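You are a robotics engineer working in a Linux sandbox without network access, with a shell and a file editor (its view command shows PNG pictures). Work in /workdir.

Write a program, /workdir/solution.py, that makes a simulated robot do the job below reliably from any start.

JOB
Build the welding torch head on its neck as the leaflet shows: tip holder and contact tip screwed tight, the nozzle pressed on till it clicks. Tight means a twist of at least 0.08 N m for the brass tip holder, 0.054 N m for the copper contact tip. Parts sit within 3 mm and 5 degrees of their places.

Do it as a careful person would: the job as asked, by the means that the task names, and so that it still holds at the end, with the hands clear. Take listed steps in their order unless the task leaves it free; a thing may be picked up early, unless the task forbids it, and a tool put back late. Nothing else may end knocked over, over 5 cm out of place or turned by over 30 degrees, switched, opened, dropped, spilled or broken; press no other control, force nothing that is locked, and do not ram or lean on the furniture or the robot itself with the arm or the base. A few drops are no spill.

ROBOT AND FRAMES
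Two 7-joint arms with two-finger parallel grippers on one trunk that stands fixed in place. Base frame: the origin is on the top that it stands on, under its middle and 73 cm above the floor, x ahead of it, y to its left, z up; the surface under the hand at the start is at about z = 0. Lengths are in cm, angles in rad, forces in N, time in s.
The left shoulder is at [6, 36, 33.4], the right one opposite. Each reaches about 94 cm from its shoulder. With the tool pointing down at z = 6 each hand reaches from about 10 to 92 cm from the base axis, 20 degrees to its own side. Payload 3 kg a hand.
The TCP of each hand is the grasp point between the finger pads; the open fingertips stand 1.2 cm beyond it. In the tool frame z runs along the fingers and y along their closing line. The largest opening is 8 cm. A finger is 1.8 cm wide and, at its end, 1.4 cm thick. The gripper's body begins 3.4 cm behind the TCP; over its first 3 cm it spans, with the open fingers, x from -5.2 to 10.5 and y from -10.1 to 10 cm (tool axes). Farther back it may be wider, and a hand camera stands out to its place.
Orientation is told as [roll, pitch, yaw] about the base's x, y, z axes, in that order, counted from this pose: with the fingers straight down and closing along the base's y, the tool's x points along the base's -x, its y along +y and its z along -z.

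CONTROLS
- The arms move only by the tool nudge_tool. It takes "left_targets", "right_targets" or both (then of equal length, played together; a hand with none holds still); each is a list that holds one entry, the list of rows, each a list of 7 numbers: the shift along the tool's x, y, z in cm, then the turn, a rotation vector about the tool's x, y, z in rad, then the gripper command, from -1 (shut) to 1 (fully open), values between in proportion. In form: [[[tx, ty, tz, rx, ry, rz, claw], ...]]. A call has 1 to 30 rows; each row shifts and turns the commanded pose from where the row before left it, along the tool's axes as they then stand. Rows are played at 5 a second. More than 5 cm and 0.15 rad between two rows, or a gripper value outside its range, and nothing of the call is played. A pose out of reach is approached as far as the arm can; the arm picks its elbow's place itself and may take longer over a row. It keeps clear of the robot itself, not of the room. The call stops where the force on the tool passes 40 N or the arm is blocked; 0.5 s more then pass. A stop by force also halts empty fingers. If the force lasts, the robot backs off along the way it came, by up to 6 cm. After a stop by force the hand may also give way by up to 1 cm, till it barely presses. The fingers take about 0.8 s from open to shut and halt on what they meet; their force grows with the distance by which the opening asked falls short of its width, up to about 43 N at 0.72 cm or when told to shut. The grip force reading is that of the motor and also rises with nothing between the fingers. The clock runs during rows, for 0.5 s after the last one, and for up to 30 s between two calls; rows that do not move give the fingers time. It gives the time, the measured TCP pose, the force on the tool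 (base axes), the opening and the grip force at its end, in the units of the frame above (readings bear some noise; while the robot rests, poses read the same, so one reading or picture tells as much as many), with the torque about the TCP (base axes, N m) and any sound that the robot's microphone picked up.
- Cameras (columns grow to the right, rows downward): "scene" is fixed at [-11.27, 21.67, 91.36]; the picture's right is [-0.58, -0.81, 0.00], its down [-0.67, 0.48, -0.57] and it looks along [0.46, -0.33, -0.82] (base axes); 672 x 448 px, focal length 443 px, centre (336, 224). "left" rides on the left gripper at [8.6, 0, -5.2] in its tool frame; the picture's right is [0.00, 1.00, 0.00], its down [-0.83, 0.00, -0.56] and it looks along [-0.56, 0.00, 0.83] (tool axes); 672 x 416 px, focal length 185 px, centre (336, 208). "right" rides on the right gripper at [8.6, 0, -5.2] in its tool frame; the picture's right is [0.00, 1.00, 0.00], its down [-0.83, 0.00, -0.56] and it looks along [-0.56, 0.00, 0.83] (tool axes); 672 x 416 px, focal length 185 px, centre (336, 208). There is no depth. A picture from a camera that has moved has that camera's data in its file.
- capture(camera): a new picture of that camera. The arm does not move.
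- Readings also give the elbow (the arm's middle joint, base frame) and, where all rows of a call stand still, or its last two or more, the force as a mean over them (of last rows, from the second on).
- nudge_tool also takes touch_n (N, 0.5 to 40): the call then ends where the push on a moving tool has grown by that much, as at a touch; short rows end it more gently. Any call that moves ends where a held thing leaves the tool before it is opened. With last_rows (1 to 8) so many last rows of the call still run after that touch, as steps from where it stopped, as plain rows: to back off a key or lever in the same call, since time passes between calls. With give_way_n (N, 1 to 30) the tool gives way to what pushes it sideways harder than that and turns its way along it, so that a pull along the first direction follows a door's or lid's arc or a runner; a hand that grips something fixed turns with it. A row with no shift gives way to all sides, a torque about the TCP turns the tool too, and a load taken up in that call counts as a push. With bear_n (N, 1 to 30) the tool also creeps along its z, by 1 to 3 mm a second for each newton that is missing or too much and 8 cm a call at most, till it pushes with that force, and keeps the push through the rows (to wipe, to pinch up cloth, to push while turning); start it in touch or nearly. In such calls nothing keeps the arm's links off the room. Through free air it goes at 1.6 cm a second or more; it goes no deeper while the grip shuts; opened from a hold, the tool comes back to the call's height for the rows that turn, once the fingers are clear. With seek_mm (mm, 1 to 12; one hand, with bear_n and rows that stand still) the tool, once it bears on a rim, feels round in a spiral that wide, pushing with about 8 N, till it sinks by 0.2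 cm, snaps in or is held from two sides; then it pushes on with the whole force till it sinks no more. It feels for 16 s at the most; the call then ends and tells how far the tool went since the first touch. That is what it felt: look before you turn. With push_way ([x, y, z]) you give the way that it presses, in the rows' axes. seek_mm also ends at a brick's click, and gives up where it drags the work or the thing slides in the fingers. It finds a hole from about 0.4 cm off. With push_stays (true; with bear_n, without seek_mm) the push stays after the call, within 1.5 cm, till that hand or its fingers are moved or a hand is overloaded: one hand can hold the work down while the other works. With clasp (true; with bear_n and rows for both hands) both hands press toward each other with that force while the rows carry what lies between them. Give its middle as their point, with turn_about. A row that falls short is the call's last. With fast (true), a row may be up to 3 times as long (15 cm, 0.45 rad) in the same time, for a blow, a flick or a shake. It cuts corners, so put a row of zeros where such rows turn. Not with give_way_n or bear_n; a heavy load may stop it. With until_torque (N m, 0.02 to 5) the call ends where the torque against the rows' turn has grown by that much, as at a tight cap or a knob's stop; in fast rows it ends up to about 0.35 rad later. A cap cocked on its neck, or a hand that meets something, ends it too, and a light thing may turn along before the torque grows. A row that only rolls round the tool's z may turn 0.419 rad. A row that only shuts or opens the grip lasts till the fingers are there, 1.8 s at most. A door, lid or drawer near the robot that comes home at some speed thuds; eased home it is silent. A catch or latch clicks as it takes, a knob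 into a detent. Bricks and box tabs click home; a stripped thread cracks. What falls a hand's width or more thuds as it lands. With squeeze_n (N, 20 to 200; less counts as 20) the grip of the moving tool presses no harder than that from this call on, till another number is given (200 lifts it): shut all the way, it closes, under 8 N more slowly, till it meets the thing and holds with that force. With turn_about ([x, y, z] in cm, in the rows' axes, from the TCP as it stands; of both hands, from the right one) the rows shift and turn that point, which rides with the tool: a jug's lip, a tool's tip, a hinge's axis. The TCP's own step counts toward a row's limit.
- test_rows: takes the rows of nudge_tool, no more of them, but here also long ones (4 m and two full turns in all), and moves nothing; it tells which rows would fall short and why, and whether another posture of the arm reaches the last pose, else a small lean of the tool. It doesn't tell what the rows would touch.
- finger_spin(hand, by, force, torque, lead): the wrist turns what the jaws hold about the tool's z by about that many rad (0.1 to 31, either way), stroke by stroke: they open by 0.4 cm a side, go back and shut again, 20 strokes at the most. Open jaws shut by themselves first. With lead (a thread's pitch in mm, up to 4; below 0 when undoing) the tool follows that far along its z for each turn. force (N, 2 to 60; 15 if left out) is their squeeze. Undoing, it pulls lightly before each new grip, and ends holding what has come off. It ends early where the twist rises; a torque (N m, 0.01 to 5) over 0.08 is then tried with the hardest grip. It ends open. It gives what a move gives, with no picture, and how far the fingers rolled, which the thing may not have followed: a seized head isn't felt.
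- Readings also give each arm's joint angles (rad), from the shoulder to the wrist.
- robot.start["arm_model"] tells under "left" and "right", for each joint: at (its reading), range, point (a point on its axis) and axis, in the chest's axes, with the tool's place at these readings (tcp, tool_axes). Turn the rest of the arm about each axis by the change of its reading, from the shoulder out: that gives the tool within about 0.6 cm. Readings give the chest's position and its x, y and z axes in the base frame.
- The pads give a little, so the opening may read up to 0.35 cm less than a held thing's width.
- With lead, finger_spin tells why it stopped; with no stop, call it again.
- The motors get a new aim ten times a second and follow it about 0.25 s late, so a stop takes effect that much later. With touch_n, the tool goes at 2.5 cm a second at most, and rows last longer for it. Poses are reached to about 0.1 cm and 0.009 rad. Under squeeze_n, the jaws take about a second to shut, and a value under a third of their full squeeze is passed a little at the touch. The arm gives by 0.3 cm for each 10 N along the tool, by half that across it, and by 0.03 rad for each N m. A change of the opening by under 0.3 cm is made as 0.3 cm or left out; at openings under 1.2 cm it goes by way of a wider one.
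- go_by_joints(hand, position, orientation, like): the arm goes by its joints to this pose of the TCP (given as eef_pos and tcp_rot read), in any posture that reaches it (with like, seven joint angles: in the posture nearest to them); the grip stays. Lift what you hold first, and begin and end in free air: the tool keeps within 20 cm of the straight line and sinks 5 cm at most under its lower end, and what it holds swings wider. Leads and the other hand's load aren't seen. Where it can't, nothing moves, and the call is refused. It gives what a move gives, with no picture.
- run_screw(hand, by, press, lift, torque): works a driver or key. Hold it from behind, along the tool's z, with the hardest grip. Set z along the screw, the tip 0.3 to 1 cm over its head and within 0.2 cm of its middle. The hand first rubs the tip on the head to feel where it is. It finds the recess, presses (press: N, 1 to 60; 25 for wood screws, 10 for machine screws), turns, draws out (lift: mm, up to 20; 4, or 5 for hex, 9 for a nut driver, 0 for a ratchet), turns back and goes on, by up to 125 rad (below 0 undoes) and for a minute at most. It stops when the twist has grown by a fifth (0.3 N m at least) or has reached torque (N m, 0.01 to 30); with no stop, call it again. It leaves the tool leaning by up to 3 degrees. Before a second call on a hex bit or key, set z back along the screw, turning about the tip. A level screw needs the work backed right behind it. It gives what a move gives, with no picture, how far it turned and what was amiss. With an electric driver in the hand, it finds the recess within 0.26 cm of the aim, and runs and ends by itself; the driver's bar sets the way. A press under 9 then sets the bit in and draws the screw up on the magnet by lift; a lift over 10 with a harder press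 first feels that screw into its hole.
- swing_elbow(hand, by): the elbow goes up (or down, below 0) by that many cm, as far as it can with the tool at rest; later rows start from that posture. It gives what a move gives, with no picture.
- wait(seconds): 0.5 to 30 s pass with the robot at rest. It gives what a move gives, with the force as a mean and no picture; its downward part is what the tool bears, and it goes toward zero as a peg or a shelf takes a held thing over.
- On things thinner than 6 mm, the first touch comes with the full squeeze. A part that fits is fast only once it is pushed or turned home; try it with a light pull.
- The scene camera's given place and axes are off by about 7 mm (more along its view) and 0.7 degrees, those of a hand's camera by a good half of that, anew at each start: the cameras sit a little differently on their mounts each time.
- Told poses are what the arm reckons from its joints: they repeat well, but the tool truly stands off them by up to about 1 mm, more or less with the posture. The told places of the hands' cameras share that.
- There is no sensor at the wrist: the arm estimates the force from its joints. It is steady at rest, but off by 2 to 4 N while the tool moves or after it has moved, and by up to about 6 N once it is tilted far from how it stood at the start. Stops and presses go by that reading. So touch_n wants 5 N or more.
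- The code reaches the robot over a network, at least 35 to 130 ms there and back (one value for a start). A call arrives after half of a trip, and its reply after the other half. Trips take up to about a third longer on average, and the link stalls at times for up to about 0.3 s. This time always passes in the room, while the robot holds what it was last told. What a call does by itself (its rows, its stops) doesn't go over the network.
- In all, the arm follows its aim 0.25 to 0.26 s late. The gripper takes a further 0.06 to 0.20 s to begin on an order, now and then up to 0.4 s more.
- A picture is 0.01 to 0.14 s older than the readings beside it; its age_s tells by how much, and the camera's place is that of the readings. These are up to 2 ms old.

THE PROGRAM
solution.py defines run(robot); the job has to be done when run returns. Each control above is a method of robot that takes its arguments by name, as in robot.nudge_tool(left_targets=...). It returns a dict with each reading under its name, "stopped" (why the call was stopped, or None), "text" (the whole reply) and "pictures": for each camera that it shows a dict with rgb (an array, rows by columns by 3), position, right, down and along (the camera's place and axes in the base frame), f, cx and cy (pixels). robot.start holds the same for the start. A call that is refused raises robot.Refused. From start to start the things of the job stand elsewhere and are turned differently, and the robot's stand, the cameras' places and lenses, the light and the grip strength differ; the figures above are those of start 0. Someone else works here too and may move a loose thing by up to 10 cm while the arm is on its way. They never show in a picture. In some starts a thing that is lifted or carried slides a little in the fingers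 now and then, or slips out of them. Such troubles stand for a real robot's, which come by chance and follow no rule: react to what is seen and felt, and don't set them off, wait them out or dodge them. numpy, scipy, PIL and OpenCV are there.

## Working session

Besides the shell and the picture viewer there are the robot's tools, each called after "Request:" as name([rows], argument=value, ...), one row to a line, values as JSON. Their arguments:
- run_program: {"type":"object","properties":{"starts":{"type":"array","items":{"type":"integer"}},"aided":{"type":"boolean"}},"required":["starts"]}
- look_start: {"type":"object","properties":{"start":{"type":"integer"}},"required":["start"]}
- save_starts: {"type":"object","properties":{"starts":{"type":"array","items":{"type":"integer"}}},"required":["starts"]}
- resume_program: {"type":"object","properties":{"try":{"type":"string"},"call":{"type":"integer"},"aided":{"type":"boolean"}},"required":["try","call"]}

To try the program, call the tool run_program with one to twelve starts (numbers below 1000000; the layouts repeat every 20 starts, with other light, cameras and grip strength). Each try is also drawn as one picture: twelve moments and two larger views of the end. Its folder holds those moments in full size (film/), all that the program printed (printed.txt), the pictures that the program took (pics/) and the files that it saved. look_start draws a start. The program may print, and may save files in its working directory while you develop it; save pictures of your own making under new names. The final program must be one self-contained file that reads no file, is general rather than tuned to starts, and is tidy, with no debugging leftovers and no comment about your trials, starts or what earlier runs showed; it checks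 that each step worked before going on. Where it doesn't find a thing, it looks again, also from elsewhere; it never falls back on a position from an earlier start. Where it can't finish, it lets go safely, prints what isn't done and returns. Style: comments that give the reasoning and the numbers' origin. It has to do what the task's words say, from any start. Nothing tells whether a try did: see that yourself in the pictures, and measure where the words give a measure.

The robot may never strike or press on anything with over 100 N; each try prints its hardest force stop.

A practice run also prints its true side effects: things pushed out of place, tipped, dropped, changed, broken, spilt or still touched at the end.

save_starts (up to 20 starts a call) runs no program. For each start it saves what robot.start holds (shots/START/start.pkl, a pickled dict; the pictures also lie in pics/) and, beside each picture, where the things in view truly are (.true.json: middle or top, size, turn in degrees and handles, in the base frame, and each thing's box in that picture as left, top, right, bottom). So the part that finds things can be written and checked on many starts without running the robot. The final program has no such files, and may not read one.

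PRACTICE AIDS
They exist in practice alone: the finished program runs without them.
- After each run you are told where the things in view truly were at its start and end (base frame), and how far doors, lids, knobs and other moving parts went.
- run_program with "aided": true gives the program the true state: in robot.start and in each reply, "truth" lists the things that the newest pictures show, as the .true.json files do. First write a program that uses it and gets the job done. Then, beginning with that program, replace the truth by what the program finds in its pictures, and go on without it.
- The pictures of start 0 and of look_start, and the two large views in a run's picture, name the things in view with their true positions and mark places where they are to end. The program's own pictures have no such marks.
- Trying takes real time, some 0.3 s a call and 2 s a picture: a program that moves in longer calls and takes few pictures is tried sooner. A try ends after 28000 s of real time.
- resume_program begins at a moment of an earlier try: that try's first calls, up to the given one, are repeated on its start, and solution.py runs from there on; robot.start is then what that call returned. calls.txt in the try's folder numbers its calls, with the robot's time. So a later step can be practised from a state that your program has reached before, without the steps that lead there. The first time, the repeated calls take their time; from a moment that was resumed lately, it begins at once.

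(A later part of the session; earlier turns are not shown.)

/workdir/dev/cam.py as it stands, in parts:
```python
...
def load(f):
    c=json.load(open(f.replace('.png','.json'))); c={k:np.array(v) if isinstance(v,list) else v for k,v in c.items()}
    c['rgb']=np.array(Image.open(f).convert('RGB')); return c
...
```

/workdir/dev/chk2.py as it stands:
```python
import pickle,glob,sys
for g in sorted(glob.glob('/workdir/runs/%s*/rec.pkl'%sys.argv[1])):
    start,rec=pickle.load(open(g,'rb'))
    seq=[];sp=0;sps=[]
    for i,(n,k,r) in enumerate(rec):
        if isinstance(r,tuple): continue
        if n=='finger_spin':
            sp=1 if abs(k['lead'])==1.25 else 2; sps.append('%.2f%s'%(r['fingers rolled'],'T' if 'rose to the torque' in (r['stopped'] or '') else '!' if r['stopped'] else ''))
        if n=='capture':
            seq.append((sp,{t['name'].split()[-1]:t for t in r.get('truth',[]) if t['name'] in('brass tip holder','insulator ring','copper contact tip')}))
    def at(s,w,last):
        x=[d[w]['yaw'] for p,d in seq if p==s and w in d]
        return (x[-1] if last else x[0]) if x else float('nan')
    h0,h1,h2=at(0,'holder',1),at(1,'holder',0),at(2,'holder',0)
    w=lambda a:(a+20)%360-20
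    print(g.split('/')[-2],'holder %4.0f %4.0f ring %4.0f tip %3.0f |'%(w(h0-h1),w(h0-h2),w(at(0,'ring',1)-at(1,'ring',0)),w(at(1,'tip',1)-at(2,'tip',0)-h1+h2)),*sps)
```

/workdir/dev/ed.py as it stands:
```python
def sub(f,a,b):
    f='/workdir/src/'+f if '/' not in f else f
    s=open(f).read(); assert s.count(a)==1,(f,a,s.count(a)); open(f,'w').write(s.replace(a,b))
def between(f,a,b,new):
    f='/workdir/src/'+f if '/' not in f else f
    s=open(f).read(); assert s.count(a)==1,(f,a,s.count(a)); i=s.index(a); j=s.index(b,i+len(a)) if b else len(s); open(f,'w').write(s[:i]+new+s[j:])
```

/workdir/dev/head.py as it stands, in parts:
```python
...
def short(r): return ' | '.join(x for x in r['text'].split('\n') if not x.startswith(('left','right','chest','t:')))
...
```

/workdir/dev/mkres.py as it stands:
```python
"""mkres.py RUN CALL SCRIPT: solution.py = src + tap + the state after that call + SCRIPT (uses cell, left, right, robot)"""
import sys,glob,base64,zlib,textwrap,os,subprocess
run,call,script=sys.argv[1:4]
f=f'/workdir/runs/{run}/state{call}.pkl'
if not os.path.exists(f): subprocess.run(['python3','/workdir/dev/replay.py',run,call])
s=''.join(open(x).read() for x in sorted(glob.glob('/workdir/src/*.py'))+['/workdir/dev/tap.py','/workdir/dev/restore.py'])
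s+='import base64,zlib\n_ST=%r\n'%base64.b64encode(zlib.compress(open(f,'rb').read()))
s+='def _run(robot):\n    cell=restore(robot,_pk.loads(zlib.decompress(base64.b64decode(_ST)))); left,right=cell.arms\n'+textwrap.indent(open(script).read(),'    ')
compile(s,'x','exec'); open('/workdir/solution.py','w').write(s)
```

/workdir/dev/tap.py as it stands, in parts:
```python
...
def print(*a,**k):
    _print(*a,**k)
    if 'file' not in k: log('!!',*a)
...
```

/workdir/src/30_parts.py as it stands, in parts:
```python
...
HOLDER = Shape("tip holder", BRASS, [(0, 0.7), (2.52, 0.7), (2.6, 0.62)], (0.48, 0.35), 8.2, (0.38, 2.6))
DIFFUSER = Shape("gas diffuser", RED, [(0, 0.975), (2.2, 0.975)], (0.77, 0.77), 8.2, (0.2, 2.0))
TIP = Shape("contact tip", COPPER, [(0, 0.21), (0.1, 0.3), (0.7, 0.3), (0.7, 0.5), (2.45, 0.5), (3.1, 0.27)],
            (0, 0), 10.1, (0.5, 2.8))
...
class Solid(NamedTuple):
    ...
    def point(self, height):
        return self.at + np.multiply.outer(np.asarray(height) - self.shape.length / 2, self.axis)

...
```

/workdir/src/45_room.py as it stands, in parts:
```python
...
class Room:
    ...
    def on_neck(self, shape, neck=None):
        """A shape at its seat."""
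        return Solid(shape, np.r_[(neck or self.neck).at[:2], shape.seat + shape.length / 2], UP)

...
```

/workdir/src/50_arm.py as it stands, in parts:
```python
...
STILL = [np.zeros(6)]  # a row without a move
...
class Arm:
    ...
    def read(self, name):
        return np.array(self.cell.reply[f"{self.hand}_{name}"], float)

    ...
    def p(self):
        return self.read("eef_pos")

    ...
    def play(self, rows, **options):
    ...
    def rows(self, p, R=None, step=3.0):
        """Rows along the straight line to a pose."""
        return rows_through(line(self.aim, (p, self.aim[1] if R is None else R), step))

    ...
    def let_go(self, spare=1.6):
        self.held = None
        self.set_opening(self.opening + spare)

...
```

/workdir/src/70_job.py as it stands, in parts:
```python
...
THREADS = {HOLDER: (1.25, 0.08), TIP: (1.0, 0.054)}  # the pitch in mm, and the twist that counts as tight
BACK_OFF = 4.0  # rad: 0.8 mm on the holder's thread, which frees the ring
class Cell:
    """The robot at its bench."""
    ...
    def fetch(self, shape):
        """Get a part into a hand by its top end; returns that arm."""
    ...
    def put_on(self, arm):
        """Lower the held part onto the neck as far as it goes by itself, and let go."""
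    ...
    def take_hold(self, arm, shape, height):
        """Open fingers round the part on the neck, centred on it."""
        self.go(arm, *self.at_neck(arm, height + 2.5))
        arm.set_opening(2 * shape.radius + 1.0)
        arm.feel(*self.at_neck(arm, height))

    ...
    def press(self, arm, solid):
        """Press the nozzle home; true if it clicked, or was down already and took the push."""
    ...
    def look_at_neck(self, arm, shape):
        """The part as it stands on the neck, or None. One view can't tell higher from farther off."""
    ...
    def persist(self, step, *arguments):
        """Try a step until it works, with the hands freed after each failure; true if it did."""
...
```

Request:
run_program(starts=[321,322,323,324,325,330,333,334,335,336,338,339], aided=true)

```text
start 321: the program ran to its end; ended at 1426 s after 678 calls; force stops 1, the hardest at 40 N; side effects: none; picture: runs/073_start321/film.png
truly, at the start (base frame, cm): insulator ring middle [15.1, 6.8, 0.6], turned -6.0 degrees; gas diffuser middle [25.4, 4.5, 1.1], turned -72.0 degrees; brass tip holder middle [37.4, -1.3, 0.7], turned 62.0 degrees; copper contact tip middle [16.5, 19.8, 0.5], turned 110.0 degrees; gas nozzle middle [32.3, -17.7, 1.2], turned -12.0 degrees; torch head leaflet middle [54.0, -2.3, 13.3], turned -90.0 degrees; striped capacitor middle [37.0, -31.5, 3.5], turned -90.0 degrees; power board leaflet middle [57.4, -55.0, 13.3], turned -90.0 degrees
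truly, at the end (base frame, cm): insulator ring middle [32.0, -3.0, 7.6], turned -53.0 degrees; gas diffuser middle [32.0, -3.0, 9.3], turned -45.0 degrees; brass tip holder middle [32.0, -3.0, 9.5], turned -93.0 degrees; copper contact tip middle [32.0, -3.0, 11.7], turned -25.0 degrees; gas nozzle middle [32.0, -3.0, 9.5], turned -61.0 degrees; power board leaflet middle [57.4, -55.0, 13.3], turned -90.0 degrees
The torch head is built.

start 322: the program ran to its end; ended at 1507 s after 731 calls; force stops 0; side effects: none; picture: runs/073_start322/film.png
truly, at the start (base frame, cm): insulator ring middle [30.5, 1.2, 0.6], turned -146.0 degrees; gas diffuser middle [42.2, -4.6, 1.1], turned 66.0 degrees; brass tip holder middle [41.3, 8.7, 0.7], turned -170.0 degrees; copper contact tip middle [36.4, 4.9, 0.5], turned 145.0 degrees; gas nozzle middle [23.5, 2.0, 1.2], turned -180.0 degrees; torch head leaflet middle [60.4, 2.8, 13.3], turned -87.0 degrees; striped capacitor middle [42.0, -36.5, 3.5], turned -90.0 degrees; striped capacitor middle [35.0, -36.5, 3.5], turned 0.0 degrees
truly, at the end (base frame, cm): insulator ring middle [37.0, -8.0, 7.6], turned -174.0 degrees; gas diffuser middle [37.0, -8.0, 9.3], turned 38.0 degrees; brass tip holder middle [37.0, -8.0, 9.5], turned 39.0 degrees; copper contact tip middle [37.0, -8.0, 11.7], turned -24.0 degrees; gas nozzle middle [37.1, -8.0, 9.6], turned -112.0 degrees; power board leaflet middle [62.4, -60.0, 13.3], turned -90.0 degrees; board relay middle [42.5, -42.9, 2.1], turned 0.0 degrees; striped capacitor middle [42.0, -36.5, 3.5], turned -90.0 degrees; board relay middle [35.5, -42.9, 2.1], turned 0.0 degrees
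Attempt 1: the tip holder is not where it was seen.
Attempt 1: the gas nozzle slipped out of the fingers.
The torch head is built.

start 323: the program ran to its end; ended at 2059 s after 1131 calls; force stops 1, the hardest at 40 N; side effects: none; picture: runs/073_start323/film.png
truly, at the start (base frame, cm): insulator ring middle [35.2, -5.9, 0.6], turned 22.0 degrees; gas diffuser middle [27.0, -7.7, 1.1], turned 127.0 degrees; brass tip holder middle [35.0, 24.8, 0.7], turned -82.0 degrees; copper contact tip middle [44.6, 4.2, 0.5], turned 16.0 degrees; gas nozzle middle [19.5, -5.5, 1.2], turned -11.0 degrees; striped capacitor middle [42.0, -21.5, 3.5], turned -90.0 degrees; board relay middle [42.5, -27.9, 2.1], turned 0.0 degrees; striped capacitor middle [35.0, -21.5, 3.5], turned 0.0 degrees; power board leaflet middle [62.4, -45.0, 13.3], turned -90.0 degrees; board relay middle [35.5, -27.9, 2.1], turned 0.0 degrees; pink parts pad middle [35.0, -24.5, 0.6], turned -90.0 degrees; striped capacitor middle [28.0, -21.5, 3.5], turned 180.0 degrees; torch head leaflet middle [60.0, 8.1, 13.3], turned -84.0 degrees; ring choke middle [28.0, -27.9, 2.6], turned 0.0 degrees
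truly, at the end (base frame, cm): copper contact tip middle [37.0, 7.0, 11.7], turned 34.0 degrees; gas nozzle middle [37.0, 7.1, 9.5], turned 2.0 degrees; power board leaflet middle [62.4, -45.0, 13.3], turned -90.0 degrees; grey parts pad middle [35.0, -65.5, 1.1], turned -90.0 degrees
Attempt 1: the insulator ring is not where it was seen.
Attempt 2: the insulator ring does not show.
Attempt 3: the insulator ring does not show.
Attempt 4: no hand can get at the insulator ring.
Attempt 5: the insulator ring slipped out of the fingers.
Attempt 1: the gas nozzle slipped out of the fingers.
Attempt 2: the gas nozzle slipped out of the fingers.
Attempt 3: the left hand did not get where it was sent.
Attempt 4: the gas nozzle slipped out of the fingers.
Attempt 5: the gas nozzle slipped out of the fingers.
The torch head is built.

start 324: the program ran to its end; ended at 1194 s after 589 calls; force stops 0; side effects: none; picture: runs/073_start324/film.png
truly, at the start (base frame, cm): insulator ring middle [11.8, 14.5, 0.6], turned -139.0 degrees; gas diffuser middle [23.8, 23.0, 1.1], turned -76.0 degrees; brass tip holder middle [20.2, -21.3, 0.7], turned -152.0 degrees; copper contact tip middle [40.9, 5.7, 0.5], turned 39.0 degrees; gas nozzle middle [34.7, 15.1, 1.2], turned -48.0 degrees; torch head leaflet middle [56.0, 1.5, 13.3], turned -90.0 degrees; striped capacitor middle [37.0, -31.5, 3.5], turned -90.0 degrees
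truly, at the end (base frame, cm): copper contact tip middle [32.0, -3.0, 11.7], turned -32.0 degrees; gas nozzle middle [32.1, -3.0, 9.5], turned -112.0 degrees; power board leaflet middle [57.4, -55.0, 13.3], turned -90.0 degrees
The torch head is built.

start 325: the program ran to its end; ended at 1302 s after 530 calls; force stops 0; side effects: none; picture: runs/073_start325/film.png
truly, at the start (base frame, cm): insulator ring middle [18.1, 2.1, 0.6], turned 102.0 degrees; gas diffuser middle [31.3, 34.5, 1.1], turned -42.0 degrees; brass tip holder middle [24.6, 20.3, 0.7], turned -61.0 degrees; copper contact tip middle [29.6, 16.7, 0.5], turned 170.0 degrees; gas nozzle middle [18.6, 10.3, 1.2], turned 1.0 degrees; torch head leaflet middle [53.4, 20.9, 13.3], turned -92.0 degrees; striped capacitor middle [42.0, -16.5, 3.5], turned -90.0 degrees; striped capacitor middle [35.0, -16.5, 3.5], turned 0.0 degrees; contact tip rack middle [26.0, 5.5, 0.6], turned -90.0 degrees
truly, at the end (base frame, cm): copper contact tip middle [37.0, 12.0, 11.7], turned -33.0 degrees; gas nozzle middle [37.0, 12.0, 9.5], turned -114.0 degrees; power board leaflet middle [62.4, -40.0, 13.3], turned -90.0 degrees; grey parts pad middle [35.0, -60.5, 1.1], turned -90.0 degrees; fan housing middle [36.0, -80.5, 2.1], turned -90.0 degrees
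The torch head is built.

start 330: the program ran to its end; ended at 1496 s after 656 calls; force stops 0; side effects: none; picture: runs/073_start330/film.png
truly, at the start (base frame, cm): insulator ring middle [34.7, 24.0, 0.6], turned 117.0 degrees; gas diffuser middle [25.8, -3.8, 1.1], turned -11.0 degrees; brass tip holder middle [24.4, 22.4, 0.7], turned -123.0 degrees; copper contact tip middle [40.7, 1.9, 0.5], turned -86.0 degrees; gas nozzle middle [13.8, 19.3, 1.2], turned 30.0 degrees; torch head leaflet middle [57.8, 14.4, 13.3], turned -99.0 degrees; striped capacitor middle [42.0, -16.5, 3.5], turned -90.0 degrees; striped capacitor middle [35.0, -16.5, 3.5], turned 0.0 degrees; board relay middle [42.5, -22.9, 2.1], turned 0.0 degrees; board relay middle [35.5, -22.9, 2.1], turned 0.0 degrees; pink parts pad middle [35.0, -19.5, 0.6], turned -90.0 degrees; striped capacitor middle [28.0, -16.5, 3.5], turned -180.0 degrees
truly, at the end (base frame, cm): gas nozzle middle [37.0, 12.1, 9.5], turned -62.0 degrees; power board leaflet middle [62.4, -40.0, 13.3], turned -90.0 degrees; grey parts pad middle [35.0, -60.5, 1.1], turned -90.0 degrees; fan housing middle [36.0, -80.5, 2.1], turned -90.0 degrees
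Attempt 1: the insulator ring is not where it was seen.
The torch head is built.

start 333: the program ran to its end; ended at 1216 s after 513 calls; force stops 0; side effects: none; picture: runs/073_start333/film.png
truly, at the start (base frame, cm): insulator ring middle [29.7, 11.8, 0.6], turned 169.0 degrees; gas diffuser middle [20.7, 12.1, 1.1], turned -102.0 degrees; brass tip holder middle [24.9, 4.1, 0.7], turned -175.0 degrees; gas nozzle middle [34.5, -4.6, 1.2], turned -118.0 degrees; torch head leaflet middle [54.4, 15.5, 13.3], turned -98.0 degrees; striped capacitor middle [37.0, -26.5, 3.5], turned -90.0 degrees; board relay middle [37.5, -32.9, 2.1], turned 0.0 degrees; striped capacitor middle [30.0, -26.5, 3.5], turned 0.0 degrees; board relay middle [30.5, -32.9, 2.1], turned 0.0 degrees; pink parts pad middle [30.0, -29.5, 0.6], turned -90.0 degrees; power board leaflet middle [57.4, -50.0, 13.3], turned -90.0 degrees; striped capacitor middle [23.0, -26.5, 3.5], turned -180.0 degrees
truly, at the end (base frame, cm): insulator ring middle [32.0, 2.0, 7.6], turned -77.0 degrees; gas diffuser middle [32.0, 2.0, 9.3], turned -76.0 degrees; brass tip holder middle [32.0, 2.0, 9.5], turned -37.0 degrees; copper contact tip middle [32.0, 2.0, 11.7], turned 40.0 degrees; gas nozzle middle [32.0, 1.9, 9.5], turned -61.0 degrees; power board leaflet middle [57.4, -50.0, 13.3], turned -90.0 degrees
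The torch head is built.

start 334: the program ran to its end; ended at 1856 s after 733 calls; force stops 0; side effects: none; picture: runs/073_start334/film.png
truly, at the start (base frame, cm): insulator ring middle [19.0, -8.4, 0.6], turned 4.0 degrees; gas diffuser middle [31.3, -1.7, 1.1], turned -77.0 degrees; brass tip holder middle [43.1, 11.7, 0.7], turned 159.0 degrees; copper contact tip middle [29.1, -14.4, 0.5], turned -145.0 degrees; gas nozzle middle [23.4, 6.1, 1.2], turned -34.0 degrees; striped capacitor middle [42.0, -26.5, 3.5], turned -90.0 degrees; torch head leaflet middle [59.1, 5.5, 13.3], turned -89.0 degrees; striped capacitor middle [35.0, -26.5, 3.5], turned 0.0 degrees; board relay middle [42.5, -32.9, 2.1], turned 0.0 degrees; board relay middle [35.5, -32.9, 2.1], turned 0.0 degrees; pink parts pad middle [35.0, -29.5, 0.6], turned -90.0 degrees; striped capacitor middle [28.0, -26.5, 3.5], turned 180.0 degrees; ring choke middle [28.0, -32.9, 2.6], turned 0.0 degrees; power board leaflet middle [62.4, -50.0, 13.3], turned -90.0 degrees; contact tip rack middle [26.0, -4.5, 0.6], turned -90.0 degrees
truly, at the end (base frame, cm): copper contact tip middle [37.0, 2.0, 11.7], turned 23.0 degrees; gas nozzle middle [37.1, 2.0, 9.5], turned -119.0 degrees; power board leaflet middle [62.4, -50.0, 13.3], turned -90.0 degrees; grey parts pad middle [35.0, -70.5, 1.1], turned -90.0 degrees
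Attempt 1: the tip holder is not where it was seen.
The torch head is built.

start 335: the program ran to its end; ended at 1146 s after 570 calls; force stops 1, the hardest at 40 N; side effects: none; picture: runs/073_start335/film.png
truly, at the start (base frame, cm): insulator ring middle [23.2, 10.5, 0.6], turned -83.0 degrees; gas diffuser middle [41.9, 8.8, 1.1], turned 106.0 degrees; brass tip holder middle [25.4, -8.3, 0.7], turned 74.0 degrees; copper contact tip middle [20.4, -9.1, 0.5], turned -127.0 degrees; gas nozzle middle [45.2, -13.7, 1.2], turned -62.0 degrees; striped capacitor middle [42.0, -36.5, 3.5], turned -90.0 degrees; torch head leaflet middle [61.5, -3.9, 13.3], turned -89.0 degrees; board relay middle [42.5, -42.9, 2.1], turned 0.0 degrees; power board leaflet middle [62.4, -60.0, 13.3], turned -90.0 degrees; striped capacitor middle [35.0, -36.5, 3.5], turned 0.0 degrees; board relay middle [35.5, -42.9, 2.1], turned 0.0 degrees; pink parts pad middle [35.0, -39.5, 0.6], turned -90.0 degrees; striped capacitor middle [28.0, -36.5, 3.5], turned -180.0 degrees
truly, at the end (base frame, cm): insulator ring middle [37.0, -8.0, 7.6], turned -55.0 degrees; gas diffuser middle [37.0, -8.0, 9.3], turned 134.0 degrees; brass tip holder middle [37.0, -8.0, 9.5], turned -157.0 degrees; copper contact tip middle [37.0, -8.0, 11.7], turned 36.0 degrees; gas nozzle middle [37.0, -7.9, 9.5], turned -35.0 degrees; power board leaflet middle [62.4, -60.0, 13.3], turned -90.0 degrees; board relay middle [42.5, -42.9, 2.1], turned 0.0 degrees; striped capacitor middle [42.0, -36.5, 3.5], turned -90.0 degrees; board relay middle [35.5, -42.9, 2.1], turned 0.0 degrees
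Attempt 1: the tip holder is not where it was seen.
The torch head is built.

start 336: the program ran to its end; ended at 1471 s after 747 calls; force stops 0; side effects: none; picture: runs/073_start336/film.png
truly, at the start (base frame, cm): insulator ring middle [33.3, 12.8, 0.6], turned -171.0 degrees; gas diffuser middle [43.2, -7.1, 1.1], turned 24.0 degrees; brass tip holder middle [43.5, -13.4, 0.7], turned 93.0 degrees; copper contact tip middle [28.8, 5.9, 0.5], turned -26.0 degrees; gas nozzle middle [21.7, 3.0, 1.2], turned -86.0 degrees; torch head leaflet middle [58.2, 3.8, 13.3], turned -91.0 degrees; striped capacitor middle [42.0, -26.5, 3.5], turned -90.0 degrees; board relay middle [42.5, -32.9, 2.1], turned 0.0 degrees; power board leaflet middle [62.4, -50.0, 13.3], turned -90.0 degrees; striped capacitor middle [35.0, -26.5, 3.5], turned 0.0 degrees; board relay middle [35.5, -32.9, 2.1], turned 0.0 degrees; pink parts pad middle [35.0, -29.5, 0.6], turned -90.0 degrees; striped capacitor middle [28.0, -26.5, 3.5], turned -180.0 degrees
truly, at the end (base frame, cm): insulator ring middle [37.0, 2.0, 7.6], turned -95.0 degrees; gas diffuser middle [37.0, 2.0, 9.3], turned -5.0 degrees; brass tip holder middle [37.0, 2.0, 9.5], turned 90.0 degrees; copper contact tip middle [37.0, 2.0, 11.7], turned -21.0 degrees; gas nozzle middle [37.1, 2.0, 9.5], turned -61.0 degrees; power board leaflet middle [62.4, -50.0, 13.3], turned -90.0 degrees; grey parts pad middle [35.0, -70.5, 1.1], turned -90.0 degrees
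Attempt 1: the insulator ring slipped out of the fingers.
The torch head is built.

start 338: the program ran to its end; ended at 1151 s after 569 calls; force stops 0; side effects: none; picture: runs/073_start338/film.png
truly, at the start (base frame, cm): insulator ring middle [38.5, 13.7, 0.6], turned -2.0 degrees; gas diffuser middle [39.4, 20.5, 1.1], turned 148.0 degrees; brass tip holder middle [34.9, -4.4, 0.7], turned -113.0 degrees; copper contact tip middle [26.9, 7.1, 0.5], turned 22.0 degrees; gas nozzle middle [18.0, 7.7, 1.2], turned 167.0 degrees; torch head leaflet middle [58.2, -3.6, 13.3], turned -91.0 degrees; striped capacitor middle [42.0, -26.5, 3.5], turned -90.0 degrees; striped capacitor middle [35.0, -26.5, 3.5], turned 0.0 degrees; board relay middle [42.5, -32.9, 2.1], turned 0.0 degrees; contact tip rack middle [26.0, -4.5, 0.6], turned -90.0 degrees; pink parts pad middle [35.0, -29.5, 0.6], turned -90.0 degrees; striped capacitor middle [28.0, -26.5, 3.5], turned 180.0 degrees; board relay middle [35.5, -32.9, 2.1], turned 0.0 degrees
truly, at the end (base frame, cm): copper contact tip middle [37.0, 2.0, 11.7], turned -23.0 degrees; gas nozzle middle [37.1, 2.0, 9.5], turned -119.0 degrees; power board leaflet middle [62.4, -50.0, 13.3], turned -90.0 degrees; grey parts pad middle [35.0, -70.5, 1.1], turned -90.0 degrees
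Attempt 1: the insulator ring is not where it was seen.
The torch head is built.

start 339: the program ran to its end; ended at 1700 s after 768 calls; force stops 0; side effects: none; picture: runs/073_start339/film.png
truly, at the start (base frame, cm): gas diffuser middle [30.9, 13.8, 1.1], turned 46.0 degrees; brass tip holder middle [31.6, 6.8, 0.7], turned -180.0 degrees; copper contact tip middle [38.8, -3.2, 0.5], turned 119.0 degrees; gas nozzle middle [12.9, 5.8, 1.2], turned 30.0 degrees; torch head leaflet middle [58.7, 17.1, 13.3], turned -95.0 degrees; striped capacitor middle [42.0, -16.5, 3.5], turned -90.0 degrees; striped capacitor middle [35.0, -16.5, 3.5], turned 0.0 degrees; board relay middle [42.5, -22.9, 2.1], turned 0.0 degrees; pink parts pad middle [35.0, -19.5, 0.6], turned -90.0 degrees; board relay middle [35.5, -22.9, 2.1], turned 0.0 degrees; striped capacitor middle [28.0, -16.5, 3.5], turned 180.0 degrees; contact tip rack middle [26.0, 5.5, 0.6], turned -90.0 degrees; ring choke middle [28.0, -22.9, 2.6], turned 0.0 degrees
truly, at the end (base frame, cm): gas nozzle middle [37.1, 12.0, 9.6], turned -62.0 degrees; power board leaflet middle [62.4, -40.0, 13.3], turned -90.0 degrees; grey parts pad middle [35.0, -60.5, 1.1], turned -90.0 degrees; fan housing middle [36.0, -80.5, 2.1], turned -90.0 degrees
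Attempt 1: the tip holder is not where it was seen.
The torch head is built.
```

```bash
cd /workdir; python3 dev/chk2.py 073 | cut -c1-200; for d in runs/073*; do echo -n "${d#*start} "; grep "until_t" $d/log.txt | awk '{s=($0~/stopped in row/)?"":"free"; if(s==""){match($0,/stopped in row [0-9]+/); s=substr($0,RSTART+15,RLENGTH-15)}; printf "%s ", s}'; echo; done; grep -h "until_t" runs/073_start321/log.txt | head -3 | cut -c1-250; grep -n "passed its limit" runs/073*/log.txt | cut -c1-200; grep -h "heard" runs/073*/log.txt | grep -o "heard.*" | cut -c1-40| sort | uniq -c
```

```text
073_start321 holder    0    0 ring    0 tip   1 | 20.25 6.60T -4.00 2.41T 20.25 4.55T -4.00 3.61T -4.00 3.61T -4.00 3.61T
073_start322 holder   14   14 ring    0 tip  -4 | 20.07 5.45T -4.00 4.29T -4.00 4.40T -4.00 4.28T -4.00 4.35T -4.00 4.03T 20.07 4.99T
073_start323 holder   68   68 ring    0 tip  -1 | 19.37 7.29T -4.00 3.86T 17.63 7.24T
073_start324 holder   14   14 ring    0 tip  -3 | 20.25 6.60T -4.00 2.65T 20.25 4.10T -4.00 4.05T
073_start325 holder    7    7 ring    1 tip   0 | 19.20 8.38T -4.00 1.71T -4.00 5.13T -4.00 3.91T -4.00 3.47T 19.02 7.49T -4.00 4.94T
073_start330 holder    7    7 ring    3 tip  -6 | 19.20 8.13T -4.00 1.12T -4.00 3.54T -4.00 3.77T 17.45 8.83T -4.00 3.72T -4.00 4.76T
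073_start333 holder    9    9 ring    0 tip  -5 | 19.55 8.64T -4.00 2.79T 20.07 4.55T -4.00 5.50T -4.00 3.61T -4.00 5.69T
073_start334 holder  144  -12 ring    0 tip 152 | 17.80 8.80T -4.00 1.13T -4.00 4.96T -4.00 4.54T -4.00 6.35T -4.00 3.82T -4.00 3.93T -4.00 3.63T -4.00 3.84T -4.00 4.17T -4.00 4.52T -4.00 3.86T -4.00 
073_start335 holder   17   17 ring    1 tip  -3 | 20.07 6.93T -4.00 3.02T 17.10 7.70T
073_start336 holder   -6   -6 ring   -3 tip   0 | 20.07 7.00T -4.00 2.22T 20.07 4.55T
073_start338 holder    5    5 ring    0 tip  -1 | 20.07 5.01T -4.00 4.03T 20.07 4.99T
073_start339 holder   -4   -4 ring    0 tip  -4 | 20.59 5.64T -4.00 1.97T -4.00 3.98T -4.00 2.85T -4.00 3.73T -4.00 2.86T -4.00 3.73T -4.00 3.72T 20.59 4.10T -4.00 3.73T -4.00 3.28T -4.00 2.86T
321 4 2 8 free free 3 3 free 7 3 6 
322 4 free 8 free 4 free free 6 2 4 6 3 3 
323 3 3 3 3 3 5 
324 12 2 3 6 3 free 4 3 4 
325 3 free 6 free 3 3 free 3 6 8 free 6 12 8 
330 free 5 free 3 2 11 free free 10 2 3 
333 5 3 11 free free 3 free 4 12 8 
334 free free free free free free free free free free 10 3 free 3 3 12 5 3 3 
335 6 3 3 3 2 5 
336 3 3 3 4 2 7 
338 7 3 3 3 3 3 
339 free free free 10 6 free 3 6 free free 8 3 11 free free free 3 5 3 
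#387 nudge l t 784.0 [31.97, -3.01, 10.42] [0.0, 0.002, -0.518] op 1.33 F [-3.3, -2.2, 0.4] targets=12 until_t=0.14400000000000002 stopped in row 4 (left hand): the torque grew by the amount asked; the
#390 nudge l t 787.2 [31.97, -3.02, 10.41] [0.0, 0.002, -0.511] op 1.33 F [-2.9, -1.9, 0.4] targets=12 until_t=0.096 stopped in row 2 (left hand): the torque grew by the amount asked; the
#393 nudge l t 792.4 [31.97, -3.01, 10.41] [0.0, 0.002, -0.569] op 1.33 F [-2.4, -0.8, 0.6] targets=12 until_t=0.14400000000000002 stopped in row 8 (left hand): the torque grew by the amount asked; the
runs/073_start321/log.txt:196:#163 nudge r t 275.4 [37.85, -0.48, 2.6] [-0.003, 0.0, 0.016] op 0.0 F [0.4, 0.4, 1.0] targets=24 touch_n=15 stopped in row 9 (right hand): the force on the tool passed i
runs/073_start323/log.txt:1103:#893 nudge l t 1682.9 [27.45, -14.76, 6.98] [0.005, 0.523, 2.868] op 7.99 F [1.0, 0.6, 2.8] targets=12 stopped in row 10 (left hand): the force on the tool passed its li
runs/073_start335/log.txt:686:#559 nudge r t 1128.6 [37.05, -8.0, 10.25] [0.003, 0.002, 0.497] op 2.46 F [-1.4, -2.2, -1.4] targets=9 touch_n=25 stopped in row 7 (right hand): the force on the tool pa
     12 heard: snap
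      2 heard: thud
```

```bash
cd /workdir; cat > dev/tw.py <<'E'
import pickle,glob,sys,re
for g in sorted(glob.glob('/workdir/runs/%s*/rec.pkl'%sys.argv[1])):
    start,rec=pickle.load(open(g,'rb')); out=[]
    for i,(n,k,r) in enumerate(rec):
        if isinstance(r,tuple): continue
        if n=='finger_spin': out.append('|' if k['by']<0 else '%s%.1f'%('H' if k['lead']==1.25 else 'T',r['fingers rolled']))
        if 'until_torque' in k:
            h='left' if 'left_targets' in k else 'right'; p=rec[i-1][2]
            out.append('%s%d:%d%s'%('+' if k[h+'_targets'][0][0][5]>0 else '-',round(100*abs(r[h+'_joint angles'][6]-p[h+'_joint angles'][6])),round(1000*abs(r[h+'_ft_torque'][2]-p[h+'_ft_torque'][2])),'' if r['stopped'] else 'f')); F=r[h+'_finger_force']
    print(g.split('/')[-2][-3:],'grip',F,*out)
E
python3 dev/tw.py 073
```

```text
321 grip 39.1 H20.2 H6.6 | H2.4 +1:10 -1:30 +5:140 T20.2 T4.6 +12:70f | T3.6 +11:10f | T3.6 +2:110 -1:20 +12:20f | T3.6 +6:90 -1:30 +4:40
322 grip 31.9 H20.1 H5.4 | H4.3 +3:90 -11:20f | H4.4 +5:80 -11:70f | H4.3 +1:10 -11:50f | H4.3 +10:130f | H4.0 +4:80 -0:30 +2:110 T20.1 T5.0 +4:30 -1:50 +1:50
323 grip 41.6 H19.4 H7.3 | H3.9 +1:260 -1:0 +1:50 T17.6 T7.2 +1:160 -1:100 +3:80
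324 grip 37.2 H20.2 H6.6 | H2.7 +10:50 -1:20 +1:80 T20.2 T4.1 +5:80 -1:10 +12:40f | T4.0 +2:30 -1:10 +2:40
325 grip 43.9 H19.2 H8.4 | H1.7 +1:110 -12:10f | H5.1 +4:30 -12:60f | H3.9 +2:120 -1:120 +12:50f | H3.5 +1:50 -5:120 +6:90 T19.0 T7.5 +12:60f | T4.9 +5:120 -12:30 +6:50
330 grip 33.9 H19.2 H8.1 | H1.1 +12:40f | H3.5 +3:90 -12:50f | H3.8 +2:40 -1:130 +9:0 T17.5 T8.8 +11:80f | T3.7 +11:170f | T4.8 +7:110 -1:10 +1:80
333 grip 34.0 H19.5 H8.6 | H2.8 +4:120 -1:10 +9:60 T20.1 T4.6 +12:40f | T5.5 +11:20f | T3.6 +1:40 -12:0f | T5.7 +3:90 -11:10 +7:30
334 grip 25.4 H17.8 H8.8 | H1.1 +11:60f | H5.0 +10:90f | H4.5 +10:10f | H6.4 +11:160f | H3.8 +11:40f | H3.9 +12:20f | H3.6 +10:50f | H3.8 | H4.2 +10:50f | H4.5 +11:50f | H3.9 +10:10f | H3.8 +7:120 -1:60 +11:70f | H4.4 +2:70 -1:30 +11:110 T20.2 T4.6 +4:100 -1:30 +1:90
335 grip 44.8 H20.1 H6.9 | H3.0 +3:80 -0:20 +1:70 T17.1 T7.7 +1:20 -1:10 +3:40
336 grip 33.0 H20.1 H7.0 | H2.2 +0:20 -1:10 +1:50 T20.1 T4.6 +2:180 -1:130 +6:50
338 grip 21.3 H20.1 H5.0 | H4.0 +5:40 -1:130 +1:0 T20.1 T5.0 +2:40 -1:30 +2:70
339 grip 22.2 H20.6 H5.6 | H2.0 +11:20f | H4.0 +11:10f | H2.8 +10:50f | H3.7 +8:40 -3:20 +11:50f | H2.9 +2:80 -4:30 +11:10f | H3.7 +11:10f | H3.7 +6:0 -1:40 +9:10 T20.6 T4.1 +9:50f | T3.7 +12:20f | T3.3 +12:10f | T2.9 +2:70 -4:30 +2:110
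```

```bash
cd /workdir; cat > /tmp/a.py <<'E'
import pickle,glob,sys,re
for g in sorted(glob.glob('/workdir/runs/073*/rec.pkl')):
    start,rec=pickle.load(open(g,'rb')); out=[]
    for i,(n,k,r) in enumerate(rec):
        if 'until_torque' in k:
            h='left' if 'left_targets' in k else 'right'; p=rec[i-1][2]
            out.append('%d/%d'%(p[h+'_finger_force'],r[h+'_finger_force']))
    print(g.split('/')[-2][-3:],*out[:14])
E
python3 /tmp/a.py; grep -n ">> screw" -A32 runs/073_start339/log.txt | cut -c1-175 | head -36
```

```text
321 38/39 39/39 39/38 39/39 38/38 38/38 38/39 39/39 38/38 39/38 39/39
322 32/31 31/31 32/32 32/31 31/32 32/32 31/32 31/32 31/32 32/31 31/32 32/31 31/31
323 41/40 41/41 41/40 40/41 40/40 41/41
324 37/37 37/37 37/36 37/37 37/36 37/36 37/37 37/36 37/37
325 44/44 44/44 44/44 43/44 44/44 43/44 44/44 43/44 44/44 44/43 44/43 44/43 43/44 44/43
330 34/34 34/33 34/34 34/33 34/33 34/34 34/34 34/34 33/34 33/33 33/33
333 33/33 34/34 34/34 33/34 34/33 33/34 33/33 34/33 34/34 34/34
334 25/25 25/25 24/25 25/25 24/25 24/25 24/25 24/24 24/25 24/25 25/25 25/24 25/25 24/25
335 45/44 44/45 45/45 45/44 45/45 45/44
336 32/33 33/33 33/32 33/32 33/33 32/33
338 21/20 20/20 21/20 20/21 21/20 20/21
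339 22/21 22/21 22/22 22/22 22/21 21/21 21/21 21/22 21/21 22/21 21/21 21/22 22/22 21/22
355:>> screw (, right, holder@[36.89 11.99 10.01]/[0. 0. 1.])
356-#288 nudge r t 463.2 [36.94, 12.01, 13.53] [-0.002, 0.002, 0.498] op 6.02 F [-1.5, 0.7, -0.2] targets=4 
357-#289 nudge r t 464.3 [36.94, 12.01, 13.53] [-0.002, 0.002, 0.498] op 2.42 F [-1.6, 0.7, -0.2] targets=1 
358-#290 nudge r t 467.1 [36.94, 11.99, 11.03] [-0.002, 0.002, 0.498] op 2.42 F [-0.7, 1.0, 0.4] targets=11 touch_n=7.0 
359-#291 finge r t 535.8 [36.94, 11.97, 10.49] [0.01, 0.005, -1.255] op 2.22 F [-0.8, 1.2, 0.6] by=31 force=22 torque=0.12 lead=1.25  fingers rolled: 20.595 strokes: 8
360-#292 finge r t 570.4 [36.99, 12.0, 10.32] [0.004, -0.012, -0.438] op 2.22 F [0.9, -0.2, 1.2] by=31 force=22 torque=0.12 lead=1.25 the twist at the wrist rose to the torque
361-#293 nudge r t 572.0 [36.93, 11.96, 21.02] [0.004, -0.012, -0.438] op 2.53 F [1.0, 0.5, 0.3] targets=5 
362-#294 go_by r t 574.0 [36.95, 11.97, 20.97] [0.0, 0.002, 0.506] op 2.53 F [-0.2, 0.3, 0.4] 
363-#295 test r eve every row is in reach
364-#296 nudge r t 576.7 [36.94, 12.01, 13.06] [0.0, 0.002, 0.505] op 2.53 F [0.5, 0.7, -0.1] targets=10 
365-#297 nudge r t 577.5 [36.93, 12.01, 13.06] [0.0, 0.002, 0.505] op 2.53 F [0.4, 0.7, -0.1] targets=1 
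366-#298 nudge r t 580.2 [36.95, 12.02, 10.47] [0.0, 0.002, 0.505] op 2.53 F [0.9, 0.7, 0.5] targets=11 touch_n=7.0 
367-#299 finge r t 592.2 [36.95, 11.99, 10.55] [0.003, 0.0, -1.786] op 2.24 F [-0.5, 1.3, 0.6] by=-4.0 force=60 torque=0.3 lead=-1.25  fingers rolled: -3.997 strokes: 2
368-#300 finge r t 609.8 [36.92, 12.03, 10.53] [0.0, -0.004, 3.006] op 2.24 F [0.9, 1.8, 0.8] by=31 force=22 torque=0.12 lead=1.25 the twist at the wrist rose to the torque as
369-#301 nudge r t 611.4 [36.86, 12.03, 20.99] [0.0, -0.004, 3.006] op 2.24 F [-1.1, 0.8, 0.6] targets=5 
370-#302 go_by r t 615.4 [36.89, 12.03, 20.96] [-0.002, 0.0, 0.501] op 2.24 F [-1.0, -0.2, 0.3] 
371-#303 test r eve every row is in reach
372-#304 nudge r t 618.1 [36.89, 12.01, 12.98] [-0.002, 0.0, 0.501] op 2.24 F [0.3, 1.4, 0.5] targets=10 
373-#305 nudge r t 618.9 [36.89, 12.01, 12.98] [-0.002, 0.0, 0.501] op 2.24 F [0.3, 1.5, 0.5] targets=1 
374-#306 nudge r t 621.6 [36.92, 12.04, 10.45] [-0.002, 0.0, 0.501] op 2.24 F [0.4, 0.5, 0.6] targets=11 touch_n=7.0 
375-#307 nudge r t 622.8 [36.94, 12.01, 10.46] [-0.002, 0.0, 0.503] op 1.33 F [0.4, 0.4, 0.4] targets=2 squeeze=200 
376-#308 nudge r t 627.8 [36.96, 12.01, 10.46] [-0.002, 0.0, 0.384] op 1.34 F [0.3, 0.7, 1.5] targets=12 until_t=0.14400000000000002 
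377-#309 nudge r t 628.9 [36.96, 12.01, 10.45] [-0.002, 0.0, 0.384] op 2.34 F [0.3, 0.7, 1.4] targets=1 
378-#310 finge r t 640.8 [36.94, 11.98, 10.53] [0.004, 0.002, -1.902] op 2.3 F [0.3, 1.1, 0.1] by=-4.0 force=60 torque=0.3 lead=-1.25  fingers rolled: -3.997 strokes: 2
379-#311 finge r t 658.4 [36.95, 12.04, 10.46] [-0.002, 0.0, 1.229] op 2.21 F [0.1, 0.8, 0.8] by=31 force=22 torque=0.12 lead=1.25 the twist at the wrist rose to the torque as
380-#312 nudge r t 660.0 [36.97, 12.04, 21.03] [-0.002, 0.0, 1.229] op 2.21 F [0.9, 1.6, -0.5] targets=5 
381-#313 go_by r t 661.7 [36.94, 12.03, 20.96] [0.002, 0.001, 0.501] op 2.21 F [-0.6, 1.0, 1.4] 
382-#314 test r eve every row is in reach
383-#315 nudge r t 664.3 [36.96, 12.0, 13.02] [0.003, 0.002, 0.503] op 2.21 F [-0.7, 2.3, 0.2] targets=10 
384-#316 nudge r t 665.6 [36.96, 12.0, 13.01] [0.003, 0.002, 0.503] op 2.51 F [-0.7, 2.3, 0.2] targets=1 
385-#317 nudge r t 668.4 [36.97, 12.0, 10.47] [0.003, 0.002, 0.503] op 2.51 F [0.7, 1.1, 1.7] targets=11 touch_n=7.0 
386-#318 nudge r t 669.6 [36.96, 12.01, 10.48] [0.003, 0.002, 0.504] op 1.34 F [0.4, 1.7, 1.8] targets=2 squeeze=200 
387-#319 nudge r t 674.5 [36.92, 12.0, 10.48] [-0.002, -0.002, 0.386] op 1.34 F [-0.3, 0.8, 0.9] targets=12 until_t=0.14400000000000002 
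--
685:>> screw (, right, tip@[36.97 11.96 11.99]/[-0.  0.  1.])
686-#568 nudge r t 1205.3 [36.95, 11.97, 15.14] [-0.005, 0.003, 0.496] op 6.02 F [-1.0, 1.6, 0.7] targets=4 
```

```bash
cd /workdir; python3 - <<'E'
exec(open('/workdir/dev/ed.py').read())
between('70_job.py','    def twist(self, arm, torque):','    def press(self, arm, solid):','''    def twist(self, arm, torque, rows):
        """Turn the part between the fingers (below nil: to undo it) till it resists with this twist;
        true if it did within so many rows. They are short, so that the stop comes in time."""
        arm.claw = -1.0
        arm.play(2 * STILL, squeeze_n=200)
        stopped = arm.play(rows * [np.r_[0, 0, 0, 0, 0, 0.015 * np.sign(torque)]], until_torque=abs(torque))
        arm.let_go(1.0)
        return "torque" in (stopped or "")

    def screw(self, arm, solid):
        """Screw a part home; true if it is then so tight that the job's twist doesn't undo it.

        The holder may bind on a ring that lies off centre. That feels like its seat, but comes
        loose at a third of the twist. Backing off tends to centre the ring, so it is done once anyway."""
        shape, tight = solid.shape, THREADS[solid.shape][1]
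        grip = shape.length - (0.2 if shape is HOLDER else 0.8)
        self.take_hold(arm, shape, solid.point(grip)[2])
        for attempt in range(6):
            if attempt:
                self.spin(arm, shape, -BACK_OFF, 60, 0.3)
            # The thread takes up to five turns, and a call makes two or three.
            if not any(self.spin(arm, shape, 31, 22, 1.5 * tight) for _ in range(3)):
                break
            if attempt or shape is TIP:
                self.take_hold(arm, shape, shape.seat + grip)  # the strokes leave the wrist anywhere
                # The strokes may stop up to 1.3 rad short. A weak hand slips at about 1.8 times the twist.
                any(self.twist(arm, 1.8 * tight, 30) for _ in range(4))
                if self.twist(arm, -1.2 * tight, 7):
                    self.twist(arm, 1.8 * tight, 30)
                    return True
        arm.let_go()
        return False

''')
E
cat > /tmp/s.py <<'E'
arm=cell.fitter; cell.room.tape=getattr(cell.room,'tape',np.empty((0,2,3)))
def yaw():
    r=robot.capture(camera=arm.hand)
    return ' '.join('%s%d'%(t['name'].split()[-1][0],t['yaw']) for t in r['truth'] if t['name'] in('brass tip holder','copper contact tip') and t['centre'][2]>5)
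tw,sp=Cell.twist,Cell.spin
def twist(s,a,T,n):
    q=a.read('joint angles')[6]; r=tw(s,a,T,n); print('  %+.3f rolled %.2f %s %s'%(T,q-a.read('joint angles')[6],'STOP' if r else 'free',yaw())); return r
def spin(s,a,sh,by,f,t):
    r=sp(s,a,sh,by,f,t); print(' spin',by,s.reply['fingers rolled'],(r or '')[:12],yaw()); return r
Cell.twist,Cell.spin=twist,spin
def breakaway():
    for T in (0.04,0.06,0.08,0.10,0.12,0.14,0.17):
        if not cell.twist(arm,-T,7): break
print('start',yaw())
print(cell.screw(arm,cell.look_at_neck(arm,HOLDER))); breakaway()
print(cell.screw(arm,cell.room.on_neck(HOLDER,arm.neck)))
cell.room.built.append(HOLDER); cell.fitter=None
cell.persist(cell.fit,DIFFUSER)
def put():
    cell.put_on(cell.fetch(TIP))
cell.persist(put); arm=cell.fitter
seen=cell.look_at_neck(arm,TIP); print('tip start',yaw())
for i in range(4):
    print(cell.screw(arm,seen)); breakaway(); seen=cell.room.on_neck(TIP,arm.neck); cell.spin(arm,TIP,-BACK_OFF,60,0.3)
E
python3 dev/mkres.py 073_start339 287 /tmp/s.py; grep -c REFUSED runs/073_start339/log.txt
```

```text
saved 287 call no. 287
0
```

Request:
resume_program(try="073_start339", call=287, aided=true)

```text
start 339: the program ran to its end; ended at 1464 s after 437 calls; force stops 0; side effects: none; picture: runs/074_start339/film.png
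truly, at the start (base frame, cm): gas diffuser middle [30.9, 13.8, 1.1], turned 46.0 degrees; brass tip holder middle [31.6, 6.8, 0.7], turned -180.0 degrees; copper contact tip middle [38.8, -3.2, 0.5], turned 119.0 degrees; gas nozzle middle [12.9, 5.8, 1.2], turned 30.0 degrees; torch head leaflet middle [58.7, 17.1, 13.3], turned -95.0 degrees; striped capacitor middle [42.0, -16.5, 3.5], turned -90.0 degrees; striped capacitor middle [35.0, -16.5, 3.5], turned 0.0 degrees; board relay middle [42.5, -22.9, 2.1], turned 0.0 degrees; pink parts pad middle [35.0, -19.5, 0.6], turned -90.0 degrees; board relay middle [35.5, -22.9, 2.1], turned 0.0 degrees; striped capacitor middle [28.0, -16.5, 3.5], turned 180.0 degrees; contact tip rack middle [26.0, 5.5, 0.6], turned -90.0 degrees; ring choke middle [28.0, -22.9, 2.6], turned 0.0 degrees
truly, at the end (base frame, cm): insulator ring middle [37.0, 12.0, 7.6], turned -31.0 degrees; gas diffuser middle [37.0, 12.0, 9.3], turned -118.0 degrees; brass tip holder middle [37.0, 12.0, 9.5], turned -109.0 degrees; copper contact tip middle [37.0, 12.0, 11.7], turned 174.0 degrees; gas nozzle middle [12.9, 5.8, 1.2], turned 30.0 degrees; contact tip rack middle [26.0, 5.5, 0.6], turned -90.0 degrees; torch head leaflet middle [58.7, 17.1, 13.3], turned -95.0 degrees; striped capacitor middle [35.0, -16.5, 3.5], turned 0.0 degrees; striped capacitor middle [42.0, -16.5, 3.5], turned -90.0 degrees; striped capacitor middle [28.0, -16.5, 3.5], turned 180.0 degrees; pink parts pad middle [35.0, -19.5, 0.6], turned -90.0 degrees; board relay middle [35.5, -22.9, 2.1], turned 0.0 degrees; board relay middle [42.5, -22.9, 2.1], turned 0.0 degrees; ring choke middle [28.0, -22.9, 2.6], turned 0.0 degrees
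start h-111
 spin 31 17.453  h-32
 spin 31 8.57 the twist at h155
 spin -4.0 -3.997  h-12
 spin 31 1.536 the twist at h-109
  +0.144 rolled -0.07 STOP h-109
  -0.096 rolled 0.02 STOP h-109
  +0.144 rolled -0.02 STOP h-109
True
  -0.040 rolled 0.01 STOP h-109
  -0.060 rolled 0.01 STOP h-109
  -0.080 rolled 0.01 STOP h-109
  -0.100 rolled 0.03 STOP h-109
  -0.120 rolled 0.03 STOP h-109
  -0.140 rolled 0.06 STOP h-109
  -0.170 rolled 0.09 free h-108
 spin 31 0.035 the twist at h-109
 spin -4.0 -3.997  h108
 spin 31 3.718 the twist at h-109
  +0.144 rolled -0.02 STOP h-109
  -0.096 rolled 0.01 STOP h-109
  +0.144 rolled -0.41 free h-109
True
tip start h-109 t18
 spin 31 20.595  h-109 t-81
 spin 31 4.102 the twist at h-109 t25
  +0.097 rolled -0.15 STOP h-109 t25
  -0.065 rolled 0.01 STOP h-109 t25
  +0.097 rolled -0.13 STOP h-109 t25
True
  -0.040 rolled 0.01 STOP h-109 t25
  -0.060 rolled 0.01 STOP h-109 t25
  -0.080 rolled 0.10 free h-109 t25
 spin -4.0 -3.997  h-109 t-108
 spin 31 4.241 the twist at h-109 t27
  +0.097 rolled -0.41 free h-109 t25
  +0.097 rolled -0.42 free h-109 t25
  +0.097 rolled -0.42 free h-109 t25
  +0.097 rolled -0.06 STOP h-109 t25
  -0.065 rolled 0.01 STOP h-109 t25
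  +0.097 rolled -0.24 free h-109 t25
True
  -0.040 rolled 0.05 STOP h-109 t25
  -0.060 rolled 0.06 STOP h-109 t25
  -0.080 rolled 0.01 STOP h-109 t25
  -0.100 rolled 0.01 STOP h-109 t25
  -0.120 rolled 0.09 free h-109 t25
 spin -4.0 -3.997  h-109 t-119
 spin 31 3.613 the twist at h-109 t25
  +0.097 rolled -0.42 free h-109 t25
  +0.097 rolled -0.15 STOP h-109 t25
  -0.065 rolled 0.02 STOP h-109 t25
  +0.097 rolled -0.42 free h-109 t25
True
  -0.040 rolled 0.01 STOP h-109 t25
  -0.060 rolled 0.01 STOP h-109 t25
  -0.080 rolled 0.01 STOP h-109 t25
  -0.100 rolled 0.07 STOP h-109 t25
  -0.120 rolled 0.09 free h-109 t25
 spin -4.0 -3.997  h-109 t-112
 spin 31 3.613 the twist at h-109 t22
  +0.097 rolled -0.23 STOP h-109 t22
  -0.065 rolled 0.01 STOP h-109 t22
  +0.097 rolled -0.42 free h-109 t22
True
  -0.040 rolled 0.02 STOP h-109 t22
  -0.060 rolled 0.10 free h-109 t22
 spin -4.0 -3.997  h-109 t174
```

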